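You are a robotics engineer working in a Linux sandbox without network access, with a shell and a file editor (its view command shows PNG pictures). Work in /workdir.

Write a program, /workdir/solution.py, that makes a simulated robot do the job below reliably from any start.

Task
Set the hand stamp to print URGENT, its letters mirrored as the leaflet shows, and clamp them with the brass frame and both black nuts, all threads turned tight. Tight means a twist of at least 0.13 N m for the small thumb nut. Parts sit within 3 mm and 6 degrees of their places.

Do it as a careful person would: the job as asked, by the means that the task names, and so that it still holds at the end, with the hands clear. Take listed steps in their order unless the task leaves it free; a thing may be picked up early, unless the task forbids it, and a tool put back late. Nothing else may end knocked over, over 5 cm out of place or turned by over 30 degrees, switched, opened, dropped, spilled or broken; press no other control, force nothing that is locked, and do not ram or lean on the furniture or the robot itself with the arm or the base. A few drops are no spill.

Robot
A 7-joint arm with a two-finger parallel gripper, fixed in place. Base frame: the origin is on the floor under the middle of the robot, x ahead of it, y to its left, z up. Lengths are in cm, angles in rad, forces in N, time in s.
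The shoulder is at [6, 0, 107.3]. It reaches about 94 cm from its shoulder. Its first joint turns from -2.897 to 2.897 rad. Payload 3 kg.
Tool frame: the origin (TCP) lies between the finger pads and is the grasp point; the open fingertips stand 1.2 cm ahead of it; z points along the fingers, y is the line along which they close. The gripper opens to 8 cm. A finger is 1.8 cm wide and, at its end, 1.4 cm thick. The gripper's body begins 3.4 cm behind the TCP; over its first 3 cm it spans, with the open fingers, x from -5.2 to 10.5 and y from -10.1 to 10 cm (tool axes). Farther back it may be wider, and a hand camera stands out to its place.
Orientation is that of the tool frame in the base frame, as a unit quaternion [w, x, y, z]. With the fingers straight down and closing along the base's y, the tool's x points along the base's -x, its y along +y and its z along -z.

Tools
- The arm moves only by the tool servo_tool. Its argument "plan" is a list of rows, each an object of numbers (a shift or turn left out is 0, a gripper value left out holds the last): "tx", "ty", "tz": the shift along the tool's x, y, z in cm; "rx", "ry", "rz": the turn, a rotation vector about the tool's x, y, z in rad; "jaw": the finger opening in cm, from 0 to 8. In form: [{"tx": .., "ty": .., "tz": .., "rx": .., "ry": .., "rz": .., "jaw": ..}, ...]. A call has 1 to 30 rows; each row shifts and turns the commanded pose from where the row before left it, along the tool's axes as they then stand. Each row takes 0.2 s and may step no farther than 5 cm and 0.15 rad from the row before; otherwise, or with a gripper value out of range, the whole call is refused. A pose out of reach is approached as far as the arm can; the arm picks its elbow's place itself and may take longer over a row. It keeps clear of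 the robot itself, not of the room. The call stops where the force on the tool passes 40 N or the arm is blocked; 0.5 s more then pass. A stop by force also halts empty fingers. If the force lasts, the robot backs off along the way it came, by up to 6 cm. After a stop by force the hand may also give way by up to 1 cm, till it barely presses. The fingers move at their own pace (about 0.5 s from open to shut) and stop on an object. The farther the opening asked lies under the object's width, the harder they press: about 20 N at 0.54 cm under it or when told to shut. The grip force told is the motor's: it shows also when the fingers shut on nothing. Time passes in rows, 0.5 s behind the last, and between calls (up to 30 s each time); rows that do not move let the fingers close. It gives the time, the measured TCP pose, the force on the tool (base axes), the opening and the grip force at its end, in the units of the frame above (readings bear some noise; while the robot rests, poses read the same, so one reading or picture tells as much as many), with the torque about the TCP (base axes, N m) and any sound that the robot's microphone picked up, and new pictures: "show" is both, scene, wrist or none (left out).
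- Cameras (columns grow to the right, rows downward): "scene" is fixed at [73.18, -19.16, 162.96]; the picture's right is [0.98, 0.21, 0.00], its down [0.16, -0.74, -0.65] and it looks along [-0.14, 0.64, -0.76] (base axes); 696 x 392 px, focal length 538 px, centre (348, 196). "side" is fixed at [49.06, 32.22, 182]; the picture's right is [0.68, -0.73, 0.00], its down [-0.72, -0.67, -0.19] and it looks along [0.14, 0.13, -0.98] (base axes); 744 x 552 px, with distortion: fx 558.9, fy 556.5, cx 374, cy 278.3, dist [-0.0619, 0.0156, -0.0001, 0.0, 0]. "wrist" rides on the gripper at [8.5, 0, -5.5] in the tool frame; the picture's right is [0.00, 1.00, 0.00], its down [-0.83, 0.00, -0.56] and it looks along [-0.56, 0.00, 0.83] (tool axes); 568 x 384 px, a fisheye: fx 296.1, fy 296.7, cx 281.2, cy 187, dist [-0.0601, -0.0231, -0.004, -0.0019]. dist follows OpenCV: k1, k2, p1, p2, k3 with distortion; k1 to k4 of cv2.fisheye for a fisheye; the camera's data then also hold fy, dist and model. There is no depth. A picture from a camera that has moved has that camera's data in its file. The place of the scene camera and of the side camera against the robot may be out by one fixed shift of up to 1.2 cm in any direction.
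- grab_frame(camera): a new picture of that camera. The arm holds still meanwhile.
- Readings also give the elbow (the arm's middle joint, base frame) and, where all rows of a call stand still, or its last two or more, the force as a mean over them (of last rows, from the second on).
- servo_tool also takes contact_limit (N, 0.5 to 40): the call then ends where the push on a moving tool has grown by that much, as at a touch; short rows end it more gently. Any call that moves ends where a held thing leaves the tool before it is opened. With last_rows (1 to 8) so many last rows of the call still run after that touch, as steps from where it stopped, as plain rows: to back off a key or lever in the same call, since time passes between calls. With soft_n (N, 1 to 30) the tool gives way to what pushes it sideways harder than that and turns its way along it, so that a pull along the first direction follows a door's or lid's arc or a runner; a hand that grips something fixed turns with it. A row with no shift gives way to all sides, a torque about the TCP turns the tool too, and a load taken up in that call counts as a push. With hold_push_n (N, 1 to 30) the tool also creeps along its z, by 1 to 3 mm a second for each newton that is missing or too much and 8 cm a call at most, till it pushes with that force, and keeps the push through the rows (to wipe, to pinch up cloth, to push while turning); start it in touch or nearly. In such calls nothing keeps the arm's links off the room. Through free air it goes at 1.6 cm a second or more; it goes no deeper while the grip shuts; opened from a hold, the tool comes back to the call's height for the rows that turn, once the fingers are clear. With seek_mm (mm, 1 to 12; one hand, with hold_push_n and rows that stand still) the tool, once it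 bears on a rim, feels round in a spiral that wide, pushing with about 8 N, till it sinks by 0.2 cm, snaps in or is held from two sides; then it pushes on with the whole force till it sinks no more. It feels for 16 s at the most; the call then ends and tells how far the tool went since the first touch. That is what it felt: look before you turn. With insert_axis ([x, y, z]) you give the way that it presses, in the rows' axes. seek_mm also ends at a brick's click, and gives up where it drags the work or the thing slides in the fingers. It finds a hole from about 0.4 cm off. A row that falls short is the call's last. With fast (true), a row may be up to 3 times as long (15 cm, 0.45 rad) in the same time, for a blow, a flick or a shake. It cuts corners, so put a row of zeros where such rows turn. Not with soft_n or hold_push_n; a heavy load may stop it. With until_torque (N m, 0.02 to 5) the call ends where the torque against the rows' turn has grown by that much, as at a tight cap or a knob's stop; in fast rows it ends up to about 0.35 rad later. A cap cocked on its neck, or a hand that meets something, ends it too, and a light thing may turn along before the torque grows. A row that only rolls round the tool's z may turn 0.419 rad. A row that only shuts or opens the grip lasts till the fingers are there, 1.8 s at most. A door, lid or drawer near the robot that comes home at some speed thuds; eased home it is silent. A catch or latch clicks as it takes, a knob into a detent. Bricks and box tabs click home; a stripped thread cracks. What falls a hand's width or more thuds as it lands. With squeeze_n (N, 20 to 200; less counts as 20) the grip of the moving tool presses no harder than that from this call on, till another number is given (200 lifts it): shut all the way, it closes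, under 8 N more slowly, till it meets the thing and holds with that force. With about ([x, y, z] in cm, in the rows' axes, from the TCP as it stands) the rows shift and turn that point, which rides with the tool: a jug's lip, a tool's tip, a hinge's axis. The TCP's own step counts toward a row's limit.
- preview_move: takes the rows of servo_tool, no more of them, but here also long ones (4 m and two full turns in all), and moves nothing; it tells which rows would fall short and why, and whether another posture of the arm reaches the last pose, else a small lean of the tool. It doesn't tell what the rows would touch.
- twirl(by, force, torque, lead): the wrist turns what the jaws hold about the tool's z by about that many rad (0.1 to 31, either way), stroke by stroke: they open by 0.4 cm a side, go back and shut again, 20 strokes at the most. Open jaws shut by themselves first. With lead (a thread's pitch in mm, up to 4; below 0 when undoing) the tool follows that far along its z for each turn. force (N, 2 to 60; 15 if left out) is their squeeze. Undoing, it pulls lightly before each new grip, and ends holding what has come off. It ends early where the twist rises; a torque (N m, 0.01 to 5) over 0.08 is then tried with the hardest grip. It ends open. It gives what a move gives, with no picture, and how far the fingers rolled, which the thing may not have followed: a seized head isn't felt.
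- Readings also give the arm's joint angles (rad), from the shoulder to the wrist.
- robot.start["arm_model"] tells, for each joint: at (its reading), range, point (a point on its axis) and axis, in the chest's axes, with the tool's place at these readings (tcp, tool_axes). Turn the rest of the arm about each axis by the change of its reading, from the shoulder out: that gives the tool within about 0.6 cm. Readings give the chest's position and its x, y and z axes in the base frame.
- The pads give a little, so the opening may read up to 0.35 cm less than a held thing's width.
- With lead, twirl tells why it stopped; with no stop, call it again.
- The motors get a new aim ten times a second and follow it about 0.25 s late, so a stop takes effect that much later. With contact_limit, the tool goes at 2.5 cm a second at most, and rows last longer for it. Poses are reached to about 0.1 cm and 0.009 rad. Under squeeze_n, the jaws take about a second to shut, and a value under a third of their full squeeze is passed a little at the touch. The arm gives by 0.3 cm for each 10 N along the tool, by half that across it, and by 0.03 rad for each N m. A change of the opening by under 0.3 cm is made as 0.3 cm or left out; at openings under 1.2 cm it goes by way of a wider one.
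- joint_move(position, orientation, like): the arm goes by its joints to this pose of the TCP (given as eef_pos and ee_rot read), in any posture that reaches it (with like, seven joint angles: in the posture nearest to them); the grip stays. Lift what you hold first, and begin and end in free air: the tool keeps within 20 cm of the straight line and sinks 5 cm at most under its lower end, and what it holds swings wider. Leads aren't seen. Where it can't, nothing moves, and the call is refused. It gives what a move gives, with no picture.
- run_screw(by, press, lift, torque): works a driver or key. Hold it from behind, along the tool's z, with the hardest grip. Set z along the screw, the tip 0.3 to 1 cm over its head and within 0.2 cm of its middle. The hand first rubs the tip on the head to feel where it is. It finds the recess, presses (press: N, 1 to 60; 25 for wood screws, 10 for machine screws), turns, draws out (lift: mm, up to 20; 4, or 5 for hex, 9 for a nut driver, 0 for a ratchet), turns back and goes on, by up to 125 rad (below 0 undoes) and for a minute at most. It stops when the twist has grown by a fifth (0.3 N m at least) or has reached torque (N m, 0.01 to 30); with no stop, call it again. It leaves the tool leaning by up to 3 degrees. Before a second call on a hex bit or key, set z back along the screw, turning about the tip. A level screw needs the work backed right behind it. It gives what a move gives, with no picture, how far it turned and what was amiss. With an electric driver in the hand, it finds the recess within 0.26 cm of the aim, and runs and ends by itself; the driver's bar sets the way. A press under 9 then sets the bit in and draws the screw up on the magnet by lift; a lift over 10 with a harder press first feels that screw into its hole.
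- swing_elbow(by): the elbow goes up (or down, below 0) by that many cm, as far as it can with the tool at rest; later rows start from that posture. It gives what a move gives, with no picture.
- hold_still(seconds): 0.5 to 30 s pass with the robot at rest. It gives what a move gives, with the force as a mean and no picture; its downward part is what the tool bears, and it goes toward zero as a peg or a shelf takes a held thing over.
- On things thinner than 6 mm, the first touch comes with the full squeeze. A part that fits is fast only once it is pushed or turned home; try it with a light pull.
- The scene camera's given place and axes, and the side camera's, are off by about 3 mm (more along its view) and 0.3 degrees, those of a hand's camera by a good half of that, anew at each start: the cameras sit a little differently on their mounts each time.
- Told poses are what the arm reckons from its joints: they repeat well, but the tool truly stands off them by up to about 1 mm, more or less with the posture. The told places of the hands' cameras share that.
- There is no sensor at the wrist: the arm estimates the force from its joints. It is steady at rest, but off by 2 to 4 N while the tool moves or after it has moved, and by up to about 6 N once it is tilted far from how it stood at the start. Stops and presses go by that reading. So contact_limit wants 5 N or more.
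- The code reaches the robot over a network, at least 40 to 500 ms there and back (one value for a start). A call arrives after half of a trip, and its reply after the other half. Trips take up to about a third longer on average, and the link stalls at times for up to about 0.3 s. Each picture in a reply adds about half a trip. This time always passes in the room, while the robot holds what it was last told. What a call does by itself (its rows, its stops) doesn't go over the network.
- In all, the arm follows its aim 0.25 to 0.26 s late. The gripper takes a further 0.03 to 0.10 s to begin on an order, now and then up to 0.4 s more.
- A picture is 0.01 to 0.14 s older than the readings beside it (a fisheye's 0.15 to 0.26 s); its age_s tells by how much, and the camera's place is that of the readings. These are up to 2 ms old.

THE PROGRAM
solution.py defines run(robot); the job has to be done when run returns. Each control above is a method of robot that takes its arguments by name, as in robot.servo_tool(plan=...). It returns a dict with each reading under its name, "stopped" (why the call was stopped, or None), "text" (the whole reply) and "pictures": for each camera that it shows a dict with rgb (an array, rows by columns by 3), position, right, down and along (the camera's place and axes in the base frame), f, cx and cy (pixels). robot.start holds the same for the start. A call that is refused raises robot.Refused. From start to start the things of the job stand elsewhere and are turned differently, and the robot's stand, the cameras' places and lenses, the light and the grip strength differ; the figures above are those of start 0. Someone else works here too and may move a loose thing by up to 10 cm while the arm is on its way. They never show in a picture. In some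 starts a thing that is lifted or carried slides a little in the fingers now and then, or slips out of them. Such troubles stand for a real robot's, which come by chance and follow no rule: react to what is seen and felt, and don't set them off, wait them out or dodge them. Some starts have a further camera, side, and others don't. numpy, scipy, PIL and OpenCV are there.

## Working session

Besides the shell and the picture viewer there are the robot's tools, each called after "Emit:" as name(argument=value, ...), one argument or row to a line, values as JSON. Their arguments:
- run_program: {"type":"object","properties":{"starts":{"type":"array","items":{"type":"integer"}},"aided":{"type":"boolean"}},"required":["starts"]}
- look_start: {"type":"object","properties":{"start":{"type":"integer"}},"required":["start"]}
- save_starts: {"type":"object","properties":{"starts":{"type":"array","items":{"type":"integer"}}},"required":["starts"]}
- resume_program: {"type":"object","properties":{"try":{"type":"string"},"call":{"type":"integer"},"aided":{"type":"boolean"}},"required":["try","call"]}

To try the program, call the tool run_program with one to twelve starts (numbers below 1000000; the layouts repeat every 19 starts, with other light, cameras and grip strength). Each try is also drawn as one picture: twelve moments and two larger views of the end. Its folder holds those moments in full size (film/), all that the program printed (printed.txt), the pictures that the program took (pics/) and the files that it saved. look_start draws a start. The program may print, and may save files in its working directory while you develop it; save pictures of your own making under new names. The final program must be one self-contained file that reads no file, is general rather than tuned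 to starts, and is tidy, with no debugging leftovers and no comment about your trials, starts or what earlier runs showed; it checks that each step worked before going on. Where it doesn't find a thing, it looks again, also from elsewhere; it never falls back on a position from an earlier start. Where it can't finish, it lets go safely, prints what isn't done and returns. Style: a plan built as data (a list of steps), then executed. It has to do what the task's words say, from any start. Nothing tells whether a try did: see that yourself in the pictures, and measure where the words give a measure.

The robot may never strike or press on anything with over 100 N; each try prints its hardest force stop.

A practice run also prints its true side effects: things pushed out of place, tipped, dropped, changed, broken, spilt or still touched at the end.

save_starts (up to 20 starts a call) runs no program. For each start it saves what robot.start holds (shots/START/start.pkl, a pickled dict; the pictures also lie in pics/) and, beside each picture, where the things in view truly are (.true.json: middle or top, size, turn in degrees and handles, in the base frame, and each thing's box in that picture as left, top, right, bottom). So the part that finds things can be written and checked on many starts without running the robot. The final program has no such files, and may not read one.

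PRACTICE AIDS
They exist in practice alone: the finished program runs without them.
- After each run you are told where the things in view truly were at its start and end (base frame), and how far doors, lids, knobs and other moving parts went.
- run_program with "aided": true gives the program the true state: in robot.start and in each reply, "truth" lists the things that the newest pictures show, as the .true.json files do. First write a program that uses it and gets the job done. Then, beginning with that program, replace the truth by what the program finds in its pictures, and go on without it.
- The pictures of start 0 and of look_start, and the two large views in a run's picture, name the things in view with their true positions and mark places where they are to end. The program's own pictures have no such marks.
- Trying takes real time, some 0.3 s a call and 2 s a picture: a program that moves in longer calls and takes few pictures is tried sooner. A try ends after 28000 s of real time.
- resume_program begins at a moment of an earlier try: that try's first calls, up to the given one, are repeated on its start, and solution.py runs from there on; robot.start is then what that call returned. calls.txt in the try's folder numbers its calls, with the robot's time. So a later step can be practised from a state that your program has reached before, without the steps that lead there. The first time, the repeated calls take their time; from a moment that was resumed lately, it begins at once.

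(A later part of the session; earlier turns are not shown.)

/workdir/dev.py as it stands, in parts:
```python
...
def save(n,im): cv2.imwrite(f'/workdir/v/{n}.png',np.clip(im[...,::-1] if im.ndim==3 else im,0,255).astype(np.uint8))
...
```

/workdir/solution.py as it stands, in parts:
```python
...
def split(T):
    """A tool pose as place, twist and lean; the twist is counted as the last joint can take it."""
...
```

View /tmp/a.png

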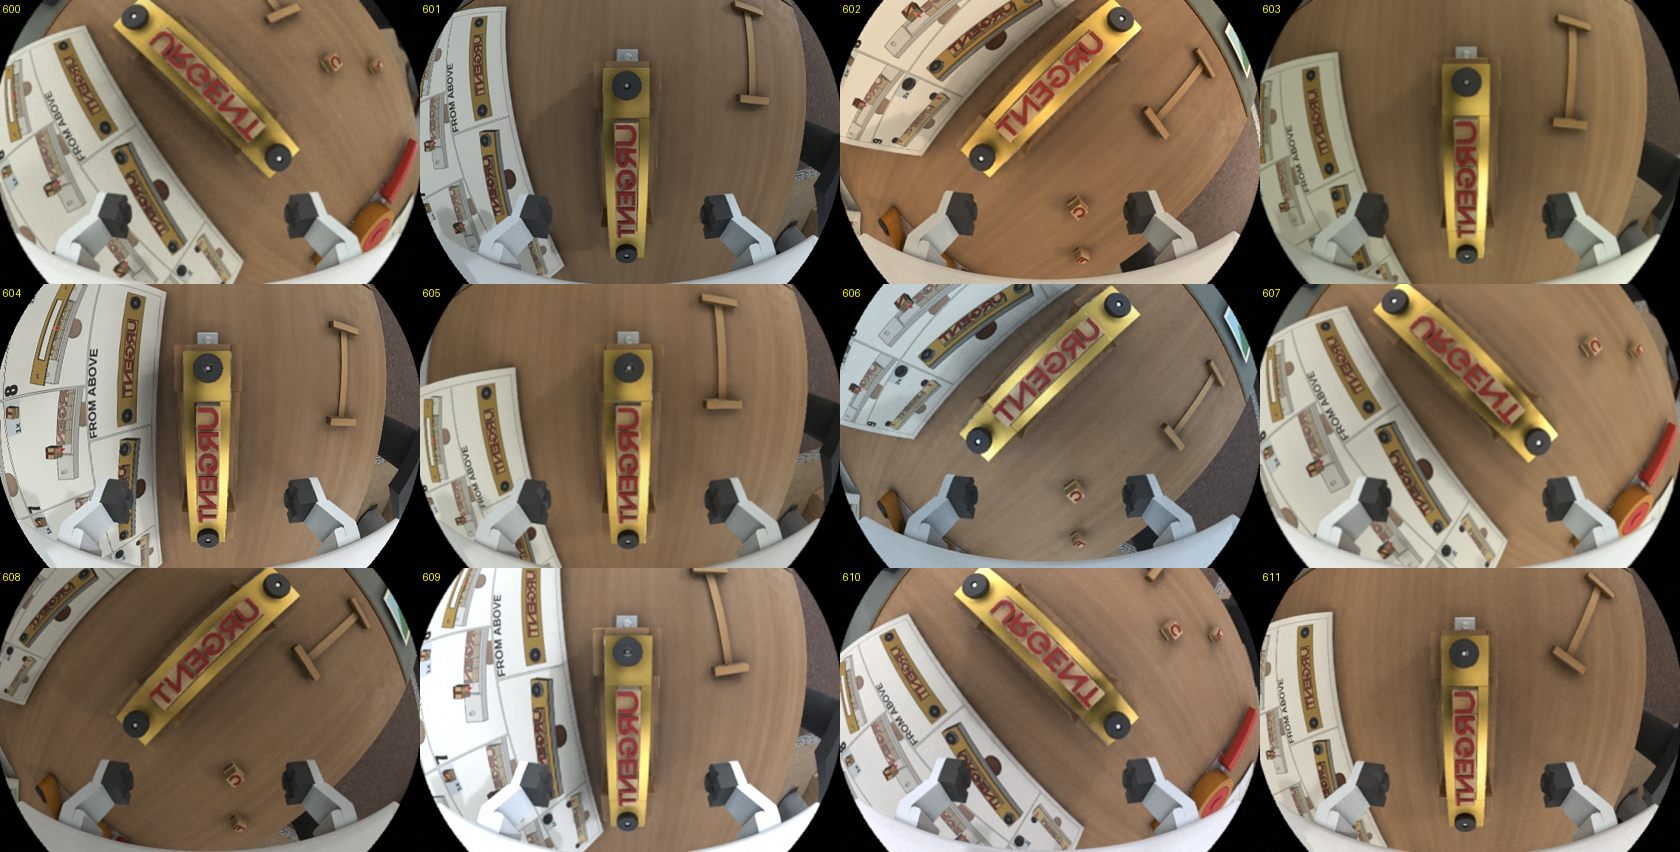

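Emit:
run_program(
  starts=[612,613,614,615,616,617,618,619,620,621,622,623],
)

```text
start 612: the program ran to its end; ended at 1173 s after 511 calls; force stops 0; side effects: none; picture: runs/097_start612/film.png
truly, at the start (base frame, cm): letter u block middle [44.3, 59.7, 75.2], turned 130.0 degrees; letter r block middle [56.8, 49.9, 75.2], turned -55.0 degrees; letter g block middle [37.0, 60.2, 75.2], turned 153.0 degrees; letter e block middle [48.9, 42.1, 75.2], turned -60.0 degrees; letter n block middle [45.4, 34.8, 75.2], turned 31.0 degrees; letter t block middle [44.8, 44.9, 75.2], turned -155.0 degrees; brass frame middle [61.7, 37.8, 75.6], turned -62.0 degrees; small thumb nut middle [59.2, 26.0, 74.5], turned 142.0 degrees; small thumb nut middle [66.3, 24.5, 74.5], turned -70.0 degrees
truly, at the end (base frame, cm): letter u block middle [68.9, 50.5, 82.6], turned -45.0 degrees; letter r block middle [67.7, 51.8, 82.6], turned -45.0 degrees; letter g block middle [66.4, 53.1, 82.6], turned -45.0 degrees; letter e block middle [65.2, 54.3, 82.6], turned -45.0 degrees; letter n block middle [64.0, 55.5, 82.6], turned 135.0 degrees; letter t block middle [62.7, 56.8, 82.6], turned -45.0 degrees; brass frame middle [65.9, 53.7, 82.4], turned -46.0 degrees; small thumb nut middle [60.2, 59.4, 83.1], turned 102.0 degrees; small thumb nut middle [71.4, 48.0, 83.1], turned -67.0 degrees; stamp holder middle [65.8, 53.7, 79.5], turned -45.0 degrees; letter c block middle [50.3, 50.1, 75.2], turned -49.0 degrees; frame rest middle [61.7, 37.8, 74.7], turned -62.0 degrees; letter f block middle [40.9, 48.9, 75.2], turned -39.0 degrees; stamp leaflet middle [74.8, 74.3, 87.3], turned -46.0 degrees; red tape gun middle [33.6, 73.7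, 76.9], turned 55.0 degrees; sender label middle [88.7, 31.0, 80.5], turned 45.0 degrees
truly, parts that move: white carton right wall turns from 90 (shut) to 0 (open) degrees: 2 at the start, 2 to 2 on the way, 2 at the end; white carton right bottom flap turns from 90 (shut) to 0 (open) degrees: -0 at the start, -0 to -0 on the way, -0 at the end
The nut stands still in the hardest grip and bears 0.38 N m.
The nut stands still in the hardest grip and bears 0.46 N m.
The stamp is set to URGENT and clamped.

start 613: the program ran to its end; ended at 880 s after 403 calls; force stops 0; side effects: none; picture: runs/097_start613/film.png
truly, at the start (base frame, cm): letter u block middle [64.7, 15.0, 75.2], turned -73.0 degrees; letter r block middle [46.4, 50.4, 75.2], turned 132.0 degrees; letter g block middle [50.2, 24.7, 75.2], turned 88.0 degrees; letter e block middle [33.4, 43.4, 75.2], turned -163.0 degrees; letter n block middle [54.9, 20.3, 75.2], turned -50.0 degrees; letter t block middle [55.6, 37.2, 75.2], turned -57.0 degrees; brass frame middle [64.7, 25.2, 75.6], turned -46.0 degrees; small thumb nut middle [50.1, 36.5, 74.5], turned -84.0 degrees; small thumb nut middle [53.3, 32.0, 74.5], turned 54.0 degrees; letter f block middle [37.3, 38.3, 75.2], turned -39.0 degrees; red tape gun middle [30.1, 63.1, 76.9], turned 55.0 degrees; letter c block middle [46.7, 39.5, 75.2], turned -49.0 degrees
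truly, at the end (base frame, cm): letter u block middle [65.3, 40.0, 82.6], turned -45.0 degrees; letter r block middle [64.1, 41.2, 82.6], turned -45.0 degrees; letter g block middle [62.8, 42.5, 82.6], turned -46.0 degrees; letter e block middle [61.6, 43.7, 82.6], turned -45.0 degrees; letter n block middle [60.4, 45.0, 82.6], turned -45.0 degrees; letter t block middle [59.1, 46.3, 82.6], turned -45.0 degrees; brass frame middle [62.3, 43.1, 82.4], turned -45.0 degrees; small thumb nut middle [56.6, 48.8, 83.1], turned -82.0 degrees; small thumb nut middle [67.8, 37.5, 83.1], turned 24.0 degrees; stamp holder middle [62.2, 43.1, 79.5], turned -45.0 degrees; letter c block middle [46.7, 39.5, 75.2], turned -49.0 degrees; frame rest middle [64.7, 25.2, 74.7], turned -46.0 degrees; stamp leaflet middle [76.5, 63.4, 87.3], turned -54.0 degrees; letter f block middle [37.3, 38.3, 75.2], turned -39.0 degrees; sender label middle [85.2, 20.4, 80.5], turned 45.0 degrees; green seal middle [88.8, 16.0, 80.6], turned -45.0 degrees
truly, parts that move: white carton back bottom flap turns from 90 (shut) to 0 (open) degrees: 0 at the start, 0 to 0 on the way, 0 at the end; white carton back wall turns from 90 (shut) to 0 (open) degrees: 178 at the start, 178 to 178 on the way, 178 at the end
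lay on the brass frame: stopped in row 4: the held thing left the tool; the commanded pose is now the measured one
The nut stands still in the hardest grip and bears 0.19 N m.
The nut stands still in the hardest grip and bears 0.19 N m.
The stamp is set to URGENT and clamped.

start 614: the program ran to its end; ended at 798 s after 397 calls; force stops 0; side effects: none; picture: runs/097_start614/film.png
truly, at the start (base frame, cm): letter u block middle [35.2, 44.3, 75.2], turned 77.0 degrees; letter r block middle [52.0, 30.7, 75.2], turned 19.0 degrees; letter g block middle [59.6, 23.8, 75.2], turned -33.0 degrees; letter e block middle [39.6, 55.9, 75.2], turned 66.0 degrees; letter n block middle [64.6, 29.2, 75.2], turned 82.0 degrees; letter t block middle [42.4, 36.1, 75.2], turned 147.0 degrees; brass frame middle [53.5, 41.4, 75.6], turned -32.0 degrees; small thumb nut middle [47.1, 62.2, 74.5], turned 77.0 degrees; small thumb nut middle [38.3, 39.2, 74.5], turned 30.0 degrees; frame rest middle [53.5, 41.4, 74.7], turned -32.0 degrees; letter f block middle [33.8, 48.9, 75.2], turned -39.0 degrees; letter c block middle [43.2, 50.1, 75.2], turned -49.0 degrees; stamp holder middle [58.7, 53.7, 79.5], turned -45.0 degrees
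truly, at the end (base frame, cm): letter u block middle [61.7, 50.7, 82.6], turned -46.0 degrees; letter r block middle [60.4, 52.0, 82.6], turned -45.0 degrees; letter g block middle [59.2, 53.3, 82.6], turned -45.0 degrees; letter e block middle [58.0, 54.5, 82.6], turned -45.0 degrees; letter n block middle [56.7, 55.7, 82.6], turned 135.0 degrees; letter t block middle [55.5, 57.0, 82.6], turned -45.0 degrees; brass frame middle [58.6, 53.8, 82.4], turned -46.0 degrees; small thumb nut middle [53.0, 59.5, 83.1], turned 47.0 degrees; small thumb nut middle [64.3, 48.1, 83.1], turned -19.0 degrees; stamp holder middle [58.7, 53.8, 79.5], turned -45.0 degrees; frame rest middle [53.5, 41.4, 74.7], turned -32.0 degrees; letter c block middle [43.2, 50.1, 75.2], turned -49.0 degrees; stamp leaflet middle [70.8, 73.8, 87.3], turned -54.0 degrees; letter f block middle [33.8, 48.9, 75.2], turned -39.0 degrees; sender label middle [81.7, 31.0, 80.5], turned 45.0 degrees; green seal middle [85.3, 26.6, 80.6], turned -45.0 degrees
truly, parts that move: white carton right wall turns from 90 (shut) to 0 (open) degrees: 2 at the start, 2 to 2 on the way, 2 at the end
The nut stands still in the hardest grip and bears 0.35 N m.
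The nut stands still in the hardest grip and bears 0.46 N m.
The stamp is set to URGENT and clamped.

start 615: the program ran to its end; ended at 839 s after 399 calls; force stops 0; side effects: none; picture: runs/097_start615/film.png
truly, at the start (base frame, cm): letter u block middle [38.3, 65.0, 75.2], turned 174.0 degrees; letter r block middle [43.3, 28.4, 75.2], turned 103.0 degrees; letter g block middle [34.4, 43.2, 75.2], turned -109.0 degrees; letter e block middle [50.6, 18.9, 75.2], turned -112.0 degrees; letter n block middle [48.4, 47.7, 75.2], turned -81.0 degrees; letter t block middle [34.7, 33.1, 75.2], turned 111.0 degrees; brass frame middle [54.4, 35.4, 75.6], turned -23.0 degrees; small thumb nut middle [26.9, 55.7, 74.5], turned 163.0 degrees; small thumb nut middle [53.9, 24.2, 74.5], turned 8.0 degrees; letter f block middle [30.3, 45.4, 75.2], turned -39.0 degrees; letter c block middle [39.7, 46.6, 75.2], turned -49.0 degrees
truly, at the end (base frame, cm): letter u block middle [58.3, 47.0, 82.6], turned -45.0 degrees; letter r block middle [57.0, 48.2, 82.6], turned -45.0 degrees; letter g block middle [55.8, 49.5, 82.6], turned -45.0 degrees; letter e block middle [54.6, 50.7, 82.6], turned -45.0 degrees; letter n block middle [53.4, 52.0, 82.6], turned -45.0 degrees; letter t block middle [52.1, 53.3, 82.6], turned -45.0 degrees; brass frame middle [55.2, 50.1, 82.4], turned 135.0 degrees; small thumb nut middle [60.8, 44.5, 83.1], turned 81.0 degrees; small thumb nut middle [49.6, 55.9, 83.1], turned -29.0 degrees; stamp holder middle [55.2, 50.2, 79.5], turned -45.0 degrees; stamp leaflet middle [66.9, 65.4, 87.3], turned -35.0 degrees; frame rest middle [54.4, 35.4, 74.7], turned -23.0 degrees; letter c block middle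 [39.7, 46.6, 75.2], turned -49.0 degrees; letter f block middle [30.3, 45.4, 75.2], turned -39.0 degrees; sender label middle [78.1, 27.5, 80.5], turned 45.0 degrees; green seal middle [81.8, 23.1, 80.6], turned -45.0 degrees
truly, parts that move: white carton right top flap turns from 90 (shut) to 0 (open) degrees: -0 at the start, -0 to -0 on the way, -0 at the end; white carton right bottom flap turns from 90 (shut) to 0 (open) degrees: -0 at the start, -0 to -0 on the way, -0 at the end; white carton right wall turns from 90 (shut) to 0 (open) degrees: 2 at the start, 2 to 2 on the way, 2 at the end
lay on the brass frame: a pose was out of reach
The nut stands still in the hardest grip and bears 0.22 N m.
The nut stands still in the hardest grip and bears 0.26 N m.
The stamp is set to URGENT and clamped.

start 616: the program ran to its end; ended at 842 s after 399 calls; force stops 0; side effects: none; picture: runs/097_start616/film.png
truly, at the start (base frame, cm): letter u block middle [53.9, 43.7, 75.2], turned 175.0 degrees; letter r block middle [41.4, 59.4, 75.2], turned -66.0 degrees; letter g block middle [50.2, 53.3, 75.2], turned -66.0 degrees; letter e block middle [58.9, 22.6, 75.2], turned 7.0 degrees; letter n block middle [38.0, 35.0, 75.2], turned -168.0 degrees; letter t block middle [51.6, 38.3, 75.2], turned 130.0 degrees; brass frame middle [61.5, 31.6, 75.6], turned -24.0 degrees; small thumb nut middle [49.3, 41.4, 74.5], turned 27.0 degrees; small thumb nut middle [43.7, 38.3, 74.5], turned 129.0 degrees
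truly, at the end (base frame, cm): letter u block middle [65.3, 47.1, 82.6], turned -44.0 degrees; letter r block middle [64.0, 48.4, 82.6], turned -44.0 degrees; letter g block middle [62.8, 49.6, 82.6], turned -44.0 degrees; letter e block middle [61.6, 50.8, 82.6], turned -44.0 degrees; letter n block middle [60.3, 52.1, 82.6], turned 136.0 degrees; letter t block middle [59.1, 53.4, 82.6], turned -45.0 degrees; brass frame middle [62.2, 50.2, 82.4], turned -46.0 degrees; small thumb nut middle [56.6, 55.9, 83.1], turned 1.0 degrees; small thumb nut middle [67.8, 44.5, 83.1], turned 102.0 degrees; stamp holder middle [62.2, 50.2, 79.5], turned -45.0 degrees; stamp leaflet middle [72.0, 64.5, 87.3], turned -39.0 degrees; letter c block middle [46.7, 46.6, 75.2], turned -49.0 degrees; frame rest middle [61.5, 31.6, 74.7], turned -24.0 degrees; letter f block middle [37.3, 45.4, 75.2], turned -39.0 degrees; sender label middle [85.2, 27.5, 80.5], turned 45.0 degrees; green seal middle [88.8, 23.1, 80.6], turned -45.0 degrees
truly, parts that move: white carton right wall turns from 90 (shut) to 0 (open) degrees: 2 at the start, 2 to 2 on the way, 2 at the end
The nut stands still in the hardest grip and bears 0.21 N m.
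The nut stands still in the hardest grip and bears 0.15 N m.
The stamp is set to URGENT and clamped.

start 617: the program ran to its end; ended at 792 s after 395 calls; force stops 0; side effects: none; picture: runs/097_start617/film.png
truly, at the start (base frame, cm): letter u block middle [62.6, 40.9, 75.2], turned -56.0 degrees; letter r block middle [52.9, 26.4, 75.2], turned 55.0 degrees; letter g block middle [37.7, 35.6, 75.2], turned -57.0 degrees; letter e block middle [47.5, 35.7, 75.2], turned -74.0 degrees; letter n block middle [44.2, 30.9, 75.2], turned 170.0 degrees; letter t block middle [59.4, 18.7, 75.2], turned -145.0 degrees; brass frame middle [66.8, 28.4, 75.6], turned -40.0 degrees; small thumb nut middle [63.5, 22.9, 74.5], turned 78.0 degrees; small thumb nut middle [67.7, 19.2, 74.5], turned 34.0 degrees
truly, at the end (base frame, cm): letter u block middle [68.9, 43.7, 82.6], turned -45.0 degrees; letter r block middle [67.7, 44.9, 82.6], turned -45.0 degrees; letter g block middle [66.4, 46.2, 82.6], turned -45.0 degrees; letter e block middle [65.2, 47.4, 82.6], turned -45.0 degrees; letter n block middle [63.9, 48.6, 82.6], turned 135.0 degrees; letter t block middle [62.7, 49.9, 82.6], turned -45.0 degrees; brass frame middle [65.9, 46.7, 82.4], turned -45.0 degrees; small thumb nut middle [60.1, 52.4, 83.1], turned 54.0 degrees; small thumb nut middle [71.4, 41.1, 83.1], turned 7.0 degrees; stamp holder middle [65.8, 46.7, 79.5], turned -45.0 degrees; stamp leaflet middle [78.4, 59.0, 87.3], turned -52.0 degrees; letter c block middle [50.3, 43.1, 75.2], turned -49.0 degrees; frame rest middle [66.8, 28.4, 74.7], turned -40.0 degrees; letter f block middle [40.9, 41.9, 75.2], turned -39.0 degrees; sender label middle [88.7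, 24.0, 80.5], turned 45.0 degrees; green seal middle [92.4, 19.6, 80.6], turned -45.0 degrees
set the letter N: stopped in row 6: the held thing left the tool; the commanded pose is now the measured one
The nut stands still in the hardest grip and bears 0.19 N m.
The nut stands still in the hardest grip and bears 0.19 N m.
The stamp is set to URGENT and clamped.

start 618: the program ran to its end; ended at 1352 s after 550 calls; force stops 0; side effects: none; picture: runs/097_start618/film.png
truly, at the start (base frame, cm): letter u block middle [64.3, 51.6, 75.2], turned 1.0 degrees; letter r block middle [66.3, 30.4, 75.2], turned 49.0 degrees; letter g block middle [71.3, 41.7, 75.2], turned -172.0 degrees; letter e block middle [59.0, 39.8, 75.2], turned -99.0 degrees; letter n block middle [62.5, 35.6, 75.2], turned 172.0 degrees; letter t block middle [55.6, 34.5, 75.2], turned 115.0 degrees; brass frame middle [78.6, 25.0, 75.6], turned -72.0 degrees; small thumb nut middle [68.1, 36.6, 74.5], turned 134.0 degrees; small thumb nut middle [69.7, 17.6, 74.5], turned 29.0 degrees
truly, at the end (base frame, cm): letter u block middle [83.0, 43.5, 82.6], turned -45.0 degrees; letter r block middle [81.7, 44.8, 82.6], turned -46.0 degrees; letter g block middle [80.4, 46.1, 82.6], turned -45.0 degrees; letter e block middle [79.3, 47.3, 82.6], turned -45.0 degrees; letter n block middle [78.0, 48.5, 82.6], turned -45.0 degrees; letter t block middle [76.8, 49.8, 82.6], turned -45.0 degrees; brass frame middle [80.0, 46.6, 82.4], turned -46.0 degrees; small thumb nut middle [74.3, 52.3, 83.1], turned 107.0 degrees; small thumb nut middle [85.6, 40.9, 83.1], turned 2.0 degrees; stamp holder middle [79.9, 46.6, 79.5], turned -45.0 degrees; letter c block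 middle [64.4, 43.1, 75.2], turned -49.0 degrees; letter f block middle [55.0, 41.9, 75.2], turned -39.0 degrees; stamp leaflet middle [92.3, 63.7, 87.3], turned -56.0 degrees; frame rest middle [78.6, 25.0, 74.7], turned -72.0 degrees; red tape gun middle [47.7, 66.7, 76.9], turned 55.0 degrees; sender label middle [102.9, 24.0, 80.5], turned 45.0 degrees
truly, parts that move: white carton right bottom flap turns from 90 (shut) to 0 (open) degrees: -0 at the start, -0 to -0 on the way, -0 at the end
The nut stands still in the hardest grip and bears 0.21 N m.
The nut stands still in the hardest grip and bears 0.24 N m.
The stamp is set to URGENT and clamped.

start 619: the program ran to its end; ended at 850 s after 400 calls; force stops 0; side effects: none; picture: runs/097_start619/film.png
truly, at the start (base frame, cm): letter u block middle [50.4, 16.3, 75.2], turned 124.0 degrees; letter r block middle [49.8, 41.1, 75.2], turned 80.0 degrees; letter g block middle [59.9, 2.3, 75.2], turned -99.0 degrees; letter e block middle [39.0, 41.4, 75.2], turned 108.0 degrees; letter n block middle [39.9, 18.0, 75.2], turned -120.0 degrees; letter t block middle [62.9, 5.5, 75.2], turned 95.0 degrees; brass frame middle [56.5, 21.3, 75.6], turned -59.0 degrees; small thumb nut middle [46.9, 18.3, 74.5], turned -58.0 degrees; small thumb nut middle [62.2, 26.5, 74.5], turned -47.0 degrees; red tape gun middle [30.1, 56.1, 76.9], turned 55.0 degrees; letter f block middle [37.3, 31.3, 75.2], turned -39.0 degrees; letter c block middle [46.7, 32.5, 75.2], turned -49.0 degrees
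truly, at the end (base frame, cm): letter u block middle [65.3, 32.9, 82.6], turned -45.0 degrees; letter r block middle [64.1, 34.1, 82.6], turned -45.0 degrees; letter g block middle [62.8, 35.4, 82.6], turned -45.0 degrees; letter e block middle [61.6, 36.6, 82.6], turned -45.0 degrees; letter n block middle [60.4, 37.9, 82.6], turned -45.0 degrees; letter t block middle [59.1, 39.1, 82.6], turned -45.0 degrees; brass frame middle [62.2, 35.9, 82.4], turned -45.0 degrees; small thumb nut middle [67.9, 30.4, 83.1], turned -110.0 degrees; small thumb nut middle [56.6, 41.7, 83.1], turned -98.0 degrees; stamp holder middle [62.2, 36.1, 79.5], turned -45.0 degrees; stamp leaflet middle [75.8, 49.6, 87.3], turned -59.0 degrees; letter c block middle [46.7, 32.5, 75.2], turned -49.0 degrees; frame rest middle [56.5, 21.3, 74.7], turned -59.0 degrees; letter f block middle [37.3, 31.3, 75.2], turned -39.0 degrees; sender label middle [85.2, 13.4, 80.5], turned 45.0 degrees; red tape gun middle [30.1, 56.1, 76.9], turned 55.0 degrees
truly, parts that move: white carton right wall turns from 90 (shut) to 0 (open) degrees: 2 at the start, 2 to 2 on the way, 2 at the end
The nut stands still in the hardest grip and bears 0.38 N m.
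The nut stands still in the hardest grip and bears 0.43 N m.
The stamp is set to URGENT and clamped.

start 620: the program ran to its end; ended at 950 s after 404 calls; force stops 0; side effects: none; picture: runs/097_start620/film.png
truly, at the start (base frame, cm): letter u block middle [61.6, 31.4, 75.2], turned -162.0 degrees; letter r block middle [44.7, 33.4, 75.2], turned 27.0 degrees; letter g block middle [56.3, 34.2, 75.2], turned 151.0 degrees; letter e block middle [50.0, 41.2, 75.2], turned -14.0 degrees; letter n block middle [28.2, 45.9, 75.2], turned -122.0 degrees; letter t block middle [40.2, 31.5, 75.2], turned -32.0 degrees; brass frame middle [56.7, 25.5, 75.6], turned -45.0 degrees; small thumb nut middle [40.4, 38.7, 74.5], turned 101.0 degrees; small thumb nut middle [47.1, 58.5, 74.5], turned -119.0 degrees; letter f block middle [33.8, 41.9, 75.2], turned -39.0 degrees; letter c block middle [43.2, 43.1, 75.2], turned -49.0 degrees; stamp holder middle [58.7, 46.7, 79.5], turned -45.0 degrees
truly, at the end (base frame, cm): letter u block middle [61.8, 43.6, 82.6], turned -45.0 degrees; letter r block middle [60.5, 44.8, 82.6], turned -45.0 degrees; letter g block middle [59.3, 46.1, 82.6], turned -45.0 degrees; letter e block middle [58.1, 47.3, 82.6], turned -45.0 degrees; letter n block middle [56.8, 48.6, 82.6], turned -45.0 degrees; letter t block middle [55.6, 49.9, 82.6], turned -45.0 degrees; brass frame middle [58.8, 46.6, 82.4], turned -45.0 degrees; small thumb nut middle [64.3, 41.0, 83.1], turned 68.0 degrees; small thumb nut middle [53.1, 52.3, 83.1], turned -151.0 degrees; stamp holder middle [58.7, 46.6, 79.5], turned -45.0 degrees; letter c block middle [43.2, 43.1, 75.2], turned -49.0 degrees; stamp leaflet middle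 [74.2, 64.3, 87.3], turned -37.0 degrees; frame rest middle [56.7, 25.5, 74.7], turned -45.0 degrees; letter f block middle [33.8, 41.9, 75.2], turned -39.0 degrees; sender label middle [81.7, 24.0, 80.5], turned 45.0 degrees; green seal middle [85.3, 19.6, 80.6], turned -45.0 degrees
truly, parts that move: white carton right bottom flap turns from 90 (shut) to 0 (open) degrees: -0 at the start, -0 to -0 on the way, -0 at the end; white carton right wall turns from 90 (shut) to 0 (open) degrees: 2 at the start, 2 to 2 on the way, 2 at the end; white carton right top flap turns from 90 (shut) to 0 (open) degrees: -0 at the start, -0 to -0 on the way, -0 at the end
The nut stands still in the hardest grip and bears 0.17 N m.
The nut stands still in the hardest grip and bears 0.31 N m.
The stamp is set to URGENT and clamped.

start 621: the program ran to its end; ended at 1056 s after 478 calls; force stops 0; side effects: none; picture: runs/097_start621/film.png
truly, at the start (base frame, cm): letter u block middle [58.5, 42.0, 75.2], turned 32.0 degrees; letter r block middle [82.2, 25.0, 75.2], turned 113.0 degrees; letter g block middle [64.8, 33.2, 75.2], turned 82.0 degrees; letter e block middle [53.3, 46.6, 75.2], turned 83.0 degrees; letter n block middle [48.0, 29.0, 75.2], turned -25.0 degrees; letter t block middle [60.1, 49.0, 75.2], turned -2.0 degrees; brass frame middle [73.2, 21.6, 75.6], turned -45.0 degrees; small thumb nut middle [57.3, 21.2, 74.5], turned 52.0 degrees; small thumb nut middle [72.1, 11.3, 74.5], turned -80.0 degrees; frame rest middle [73.2, 21.6, 74.7], turned -45.0 degrees
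truly, at the end (base frame, cm): letter u block middle [76.0, 36.4, 82.6], turned -45.0 degrees; letter r block middle [74.7, 37.6, 82.6], turned -45.0 degrees; letter g block middle [73.5, 38.9, 82.6], turned -45.0 degrees; letter e block middle [72.3, 40.1, 82.6], turned -45.0 degrees; letter n block middle [71.0, 41.4, 82.6], turned -45.0 degrees; letter t block middle [69.8, 42.7, 82.6], turned -45.0 degrees; brass frame middle [72.9, 39.4, 82.4], turned -45.0 degrees; small thumb nut middle [67.2, 45.3, 83.1], turned 12.0 degrees; small thumb nut middle [78.5, 33.9, 83.1], turned -73.0 degrees; stamp holder middle [72.9, 39.6, 79.5], turned -45.0 degrees; stamp leaflet middle [85.5, 48.7, 87.3], turned -47.0 degrees; letter c block middle [57.3, 36.0, 75.2], turned -49.0 degrees; frame rest middle [73.2, 21.6, 74.7], turned -45.0 degrees; letter f block middle [47.9, 34.8, 75.2], turned -39.0 degrees; sender label middle [95.8, 16.9, 80.5], turned 45.0 degrees; green seal middle [99.5, 12.5, 80.6], turned -45.0 degrees
truly, parts that move: white carton right top flap turns from 90 (shut) to 0 (open) degrees: -0 at the start, -0 to -0 on the way, -0 at the end; white carton right bottom flap turns from 90 (shut) to 0 (open) degrees: -0 at the start, -0 to -0 on the way, -0 at the end; white carton right wall turns from 90 (shut) to 0 (open) degrees: 2 at the start, 2 to 2 on the way, 2 at the end
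The nut stands still in the hardest grip and bears 0.32 N m.
The nut stands still in the hardest grip and bears 0.34 N m.
The stamp is set to URGENT and clamped.

start 622: the program ran to its end; ended at 898 s after 369 calls; force stops 0; side effects: none; picture: runs/097_start622/film.png
truly, at the start (base frame, cm): letter u block middle [40.2, 49.4, 75.2], turned -45.0 degrees; letter r block middle [48.9, 55.3, 75.2], turned 110.0 degrees; letter g block middle [53.8, 46.2, 75.2], turned 75.0 degrees; letter e block middle [58.4, 22.7, 75.2], turned -180.0 degrees; letter n block middle [57.1, 61.0, 75.2], turned 104.0 degrees; letter t block middle [46.5, 45.8, 75.2], turned -80.0 degrees; brass frame middle [67.2, 26.8, 75.6], turned -49.0 degrees; small thumb nut middle [48.1, 31.0, 74.5], turned -11.0 degrees; small thumb nut middle [67.2, 12.7, 74.5], turned 39.0 degrees; frame rest middle [67.2, 26.8, 74.7], turned -49.0 degrees; postcard middle [83.4, 4.2, 75.4], turned -45.0 degrees
truly, at the end (base frame, cm): letter u block middle [72.5, 40.0, 82.6], turned -45.0 degrees; letter r block middle [71.2, 41.3, 82.6], turned -45.0 degrees; letter g block middle [69.9, 42.5, 82.6], turned -45.0 degrees; letter e block middle [68.8, 43.7, 82.6], turned -45.0 degrees; letter n block middle [67.5, 45.0, 82.6], turned 135.0 degrees; letter t block middle [66.3, 46.3, 82.6], turned -45.0 degrees; brass frame middle [69.4, 43.1, 82.4], turned -45.0 degrees; small thumb nut middle [63.7, 48.8, 83.1], turned -35.0 degrees; small thumb nut middle [75.0, 37.5, 83.1], turned 41.0 degrees; stamp holder middle [69.3, 43.1, 79.5], turned -45.0 degrees; frame rest middle [67.2, 26.8, 74.7], turned -49.0 degrees; letter c block middle [53.8, 39.5, 75.2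], turned -49.0 degrees; stamp leaflet middle [79.5, 65.8, 87.3], turned -36.0 degrees; letter f block middle [44.4, 38.3, 75.2], turned -39.0 degrees; sender label middle [92.3, 20.4, 80.5], turned 45.0 degrees; green seal middle [95.9, 16.0, 80.6], turned -45.0 degrees
truly, parts that move: white carton right bottom flap turns from 90 (shut) to 0 (open) degrees: -0 at the start, -0 to -0 on the way, -0 at the end; white carton right wall turns from 90 (shut) to 0 (open) degrees: 2 at the start, 2 to 2 on the way, 2 at the end; white carton right top flap turns from 90 (shut) to 0 (open) degrees: -0 at the start, -0 to -0 on the way, -0 at the end
The nut stands still in the hardest grip and bears 0.24 N m.
The nut stands still in the hardest grip and bears 0.15 N m.
The stamp is set to URGENT and clamped.

start 623: the program ran to its end; ended at 812 s after 389 calls; force stops 0; side effects: none; picture: runs/097_start623/film.png
truly, at the start (base frame, cm): letter u block middle [41.9, 50.9, 75.2], turned -51.0 degrees; letter r block middle [55.9, 39.4, 75.2], turned -116.0 degrees; letter g block middle [44.3, 44.0, 75.2], turned 84.0 degrees; letter e block middle [47.3, 47.7, 75.2], turned -15.0 degrees; letter n block middle [57.5, 11.4, 75.2], turned 89.0 degrees; letter t block middle [32.7, 42.0, 75.2], turned -69.0 degrees; brass frame middle [55.1, 24.1, 75.6], turned -46.0 degrees; small thumb nut middle [69.0, 21.0, 74.5], turned -1.0 degrees; small thumb nut middle [44.7, 31.2, 74.5], turned -121.0 degrees; letter f block middle [37.3, 38.3, 75.2], turned -39.0 degrees; letter c block middle [46.7, 39.5, 75.2], turned -49.0 degrees; stamp holder middle [62.2, 43.1, 79.5], turned -45.0 degrees; red tape gun middle [30.1, 63.1, 76.9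], turned 55.0 degrees
truly, at the end (base frame, cm): letter u block middle [65.3, 39.9, 82.6], turned -45.0 degrees; letter r block middle [64.1, 41.2, 82.6], turned -45.0 degrees; letter g block middle [62.9, 42.5, 82.6], turned -45.0 degrees; letter e block middle [61.6, 43.7, 82.6], turned -45.0 degrees; letter n block middle [60.4, 44.9, 82.6], turned 135.0 degrees; letter t block middle [59.2, 46.2, 82.6], turned -45.0 degrees; brass frame middle [62.2, 43.0, 82.4], turned -45.0 degrees; small thumb nut middle [67.9, 37.4, 83.1], turned -37.0 degrees; small thumb nut middle [56.6, 48.8, 83.1], turned -155.0 degrees; stamp holder middle [62.2, 43.1, 79.5], turned -45.0 degrees; stamp leaflet middle [71.8, 56.4, 87.3], turned -50.0 degrees; letter c block middle [46.7, 39.5, 75.2], turned -49.0 degrees; frame rest middle [55.1, 24.1, 74.7], turned -46.0 degrees; letter f block middle [37.3, 38.3, 75.2], turned -39.0 degrees; sender label middle [85.2, 20.4, 80.5], turned 45.0 degrees; green seal middle [88.8, 16.0, 80.6], turned -45.0 degrees
truly, parts that move: white carton right wall turns from 90 (shut) to 0 (open) degrees: 2 at the start, 2 to 2 on the way, 2 at the end; white carton right bottom flap turns from 90 (shut) to 0 (open) degrees: -0 at the start, -0 to -0 on the way, -0 at the end
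The nut stands still in the hardest grip and bears 0.35 N m.
The nut stands still in the hardest grip and bears 0.28 N m.
The stamp is set to URGENT and clamped.
```

```bash
cd /workdir; cmp solution.py final_v4.py && cmp solution.py runs/097_start623/solution.py && echo "same as tried"; grep -nE "open\(|pickle|truth|start [0-9]|trial|TODO|debug" solution.py; head -22 solution.py; cat runs/09[67]_*/printed.txt | grep -o "bears [0-9.]*" | sort | sed -n '1p;$p'; cat runs/09[67]_*/printed.txt | grep -vE "bears|is set to" | cut -c1-90; python3 - <<'E'
from PIL import Image, ImageDraw
import glob
im=Image.new('RGB',(420*4,284*3))
for i,d in enumerate(sorted(glob.glob('runs/097_*'))):
    p=max(glob.glob(d+'/pics/*_wrist.png'),key=lambda s:int(s.split('/')[-1].split('_')[0]))
    q=Image.open(p).convert('RGB').resize((420,284)); ImageDraw.Draw(q).text((3,3),d[-3:],fill=(255,255,0)); im.paste(q,((i%4)*420,(i//4)*284))
im.save('/tmp/a.png')
E
```

```text
same as tried
"""Sets the hand stamp to URGENT and clamps the letters with the brass frame and both thumb nuts.

Everything is found with the hand's camera, by fitting models of the parts to the edges in its pictures.
The steps are listed in PLAN, at the end of the file. Lengths are in cm, and poses are 4 x 4 matrices.
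"""
import contextlib
import copy
import functools
import itertools
from dataclasses import dataclass

import cv2
import numpy as np
from scipy import ndimage
from scipy.spatial.transform import Rotation

DEG = np.pi / 180


class Trouble(Exception):
    """A step did not work out."""

bears 0.15
bears 0.54
set the letter U: stopped in row 16: the held thing left the tool; the commanded pose is n
set the letter T: stopped in row 7: the held thing left the tool; the commanded pose is no
set the letter G: stopped in row 19: the held thing left the tool; the commanded pose is n
lay on the brass frame: stopped in row 4: the held thing left the tool; the commanded pose
lay on the brass frame: a pose was out of reach
set the letter N: stopped in row 6: the held thing left the tool; the commanded pose is no
```

View /tmp/a.png

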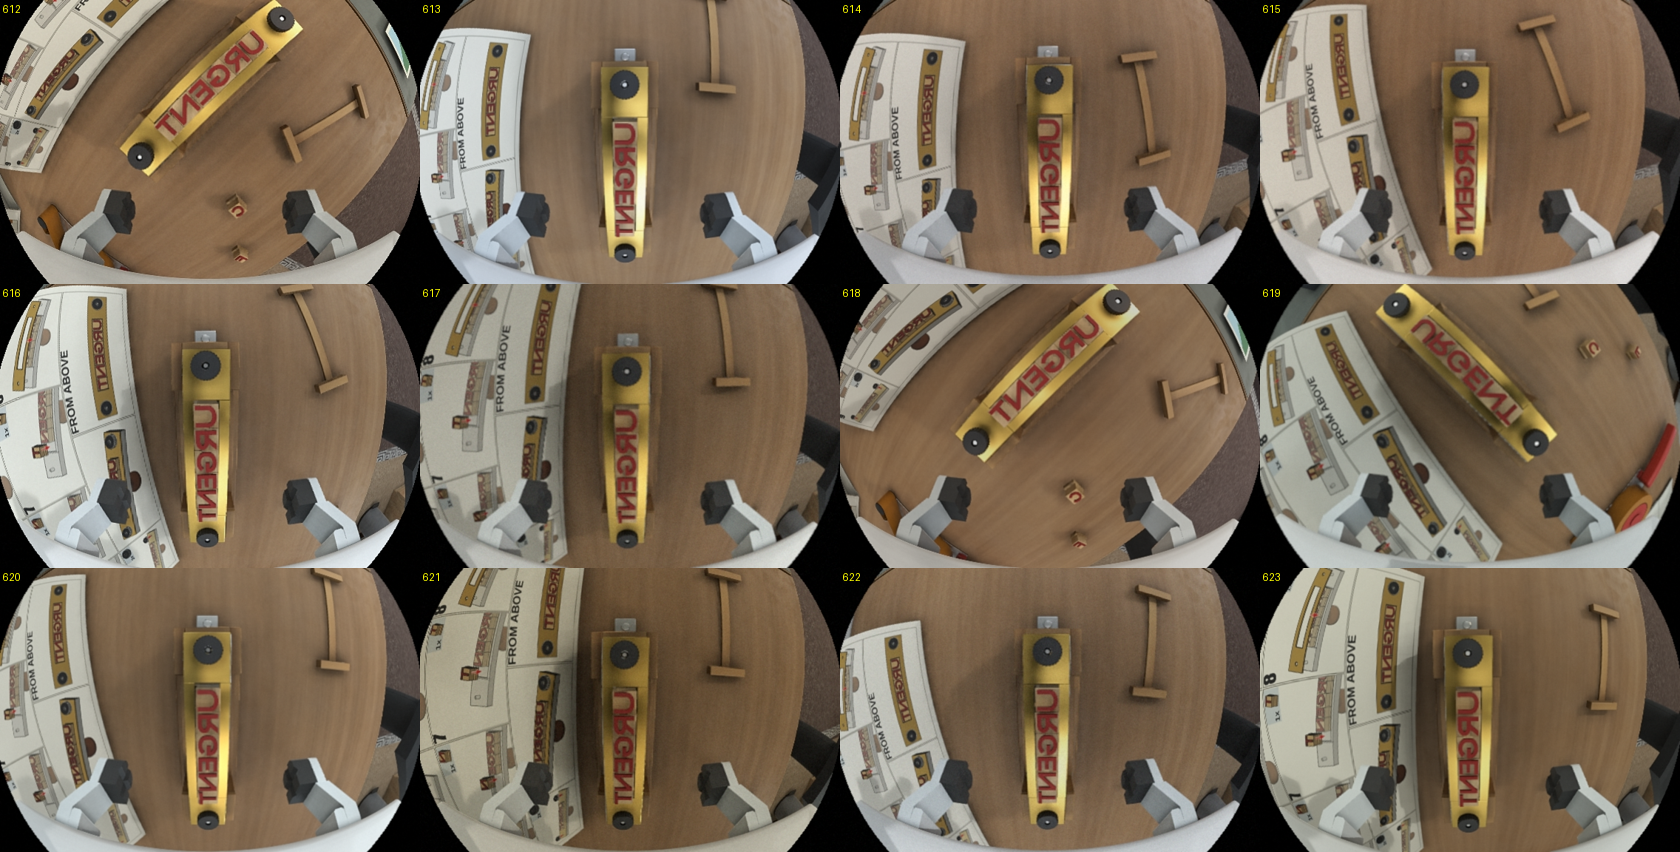

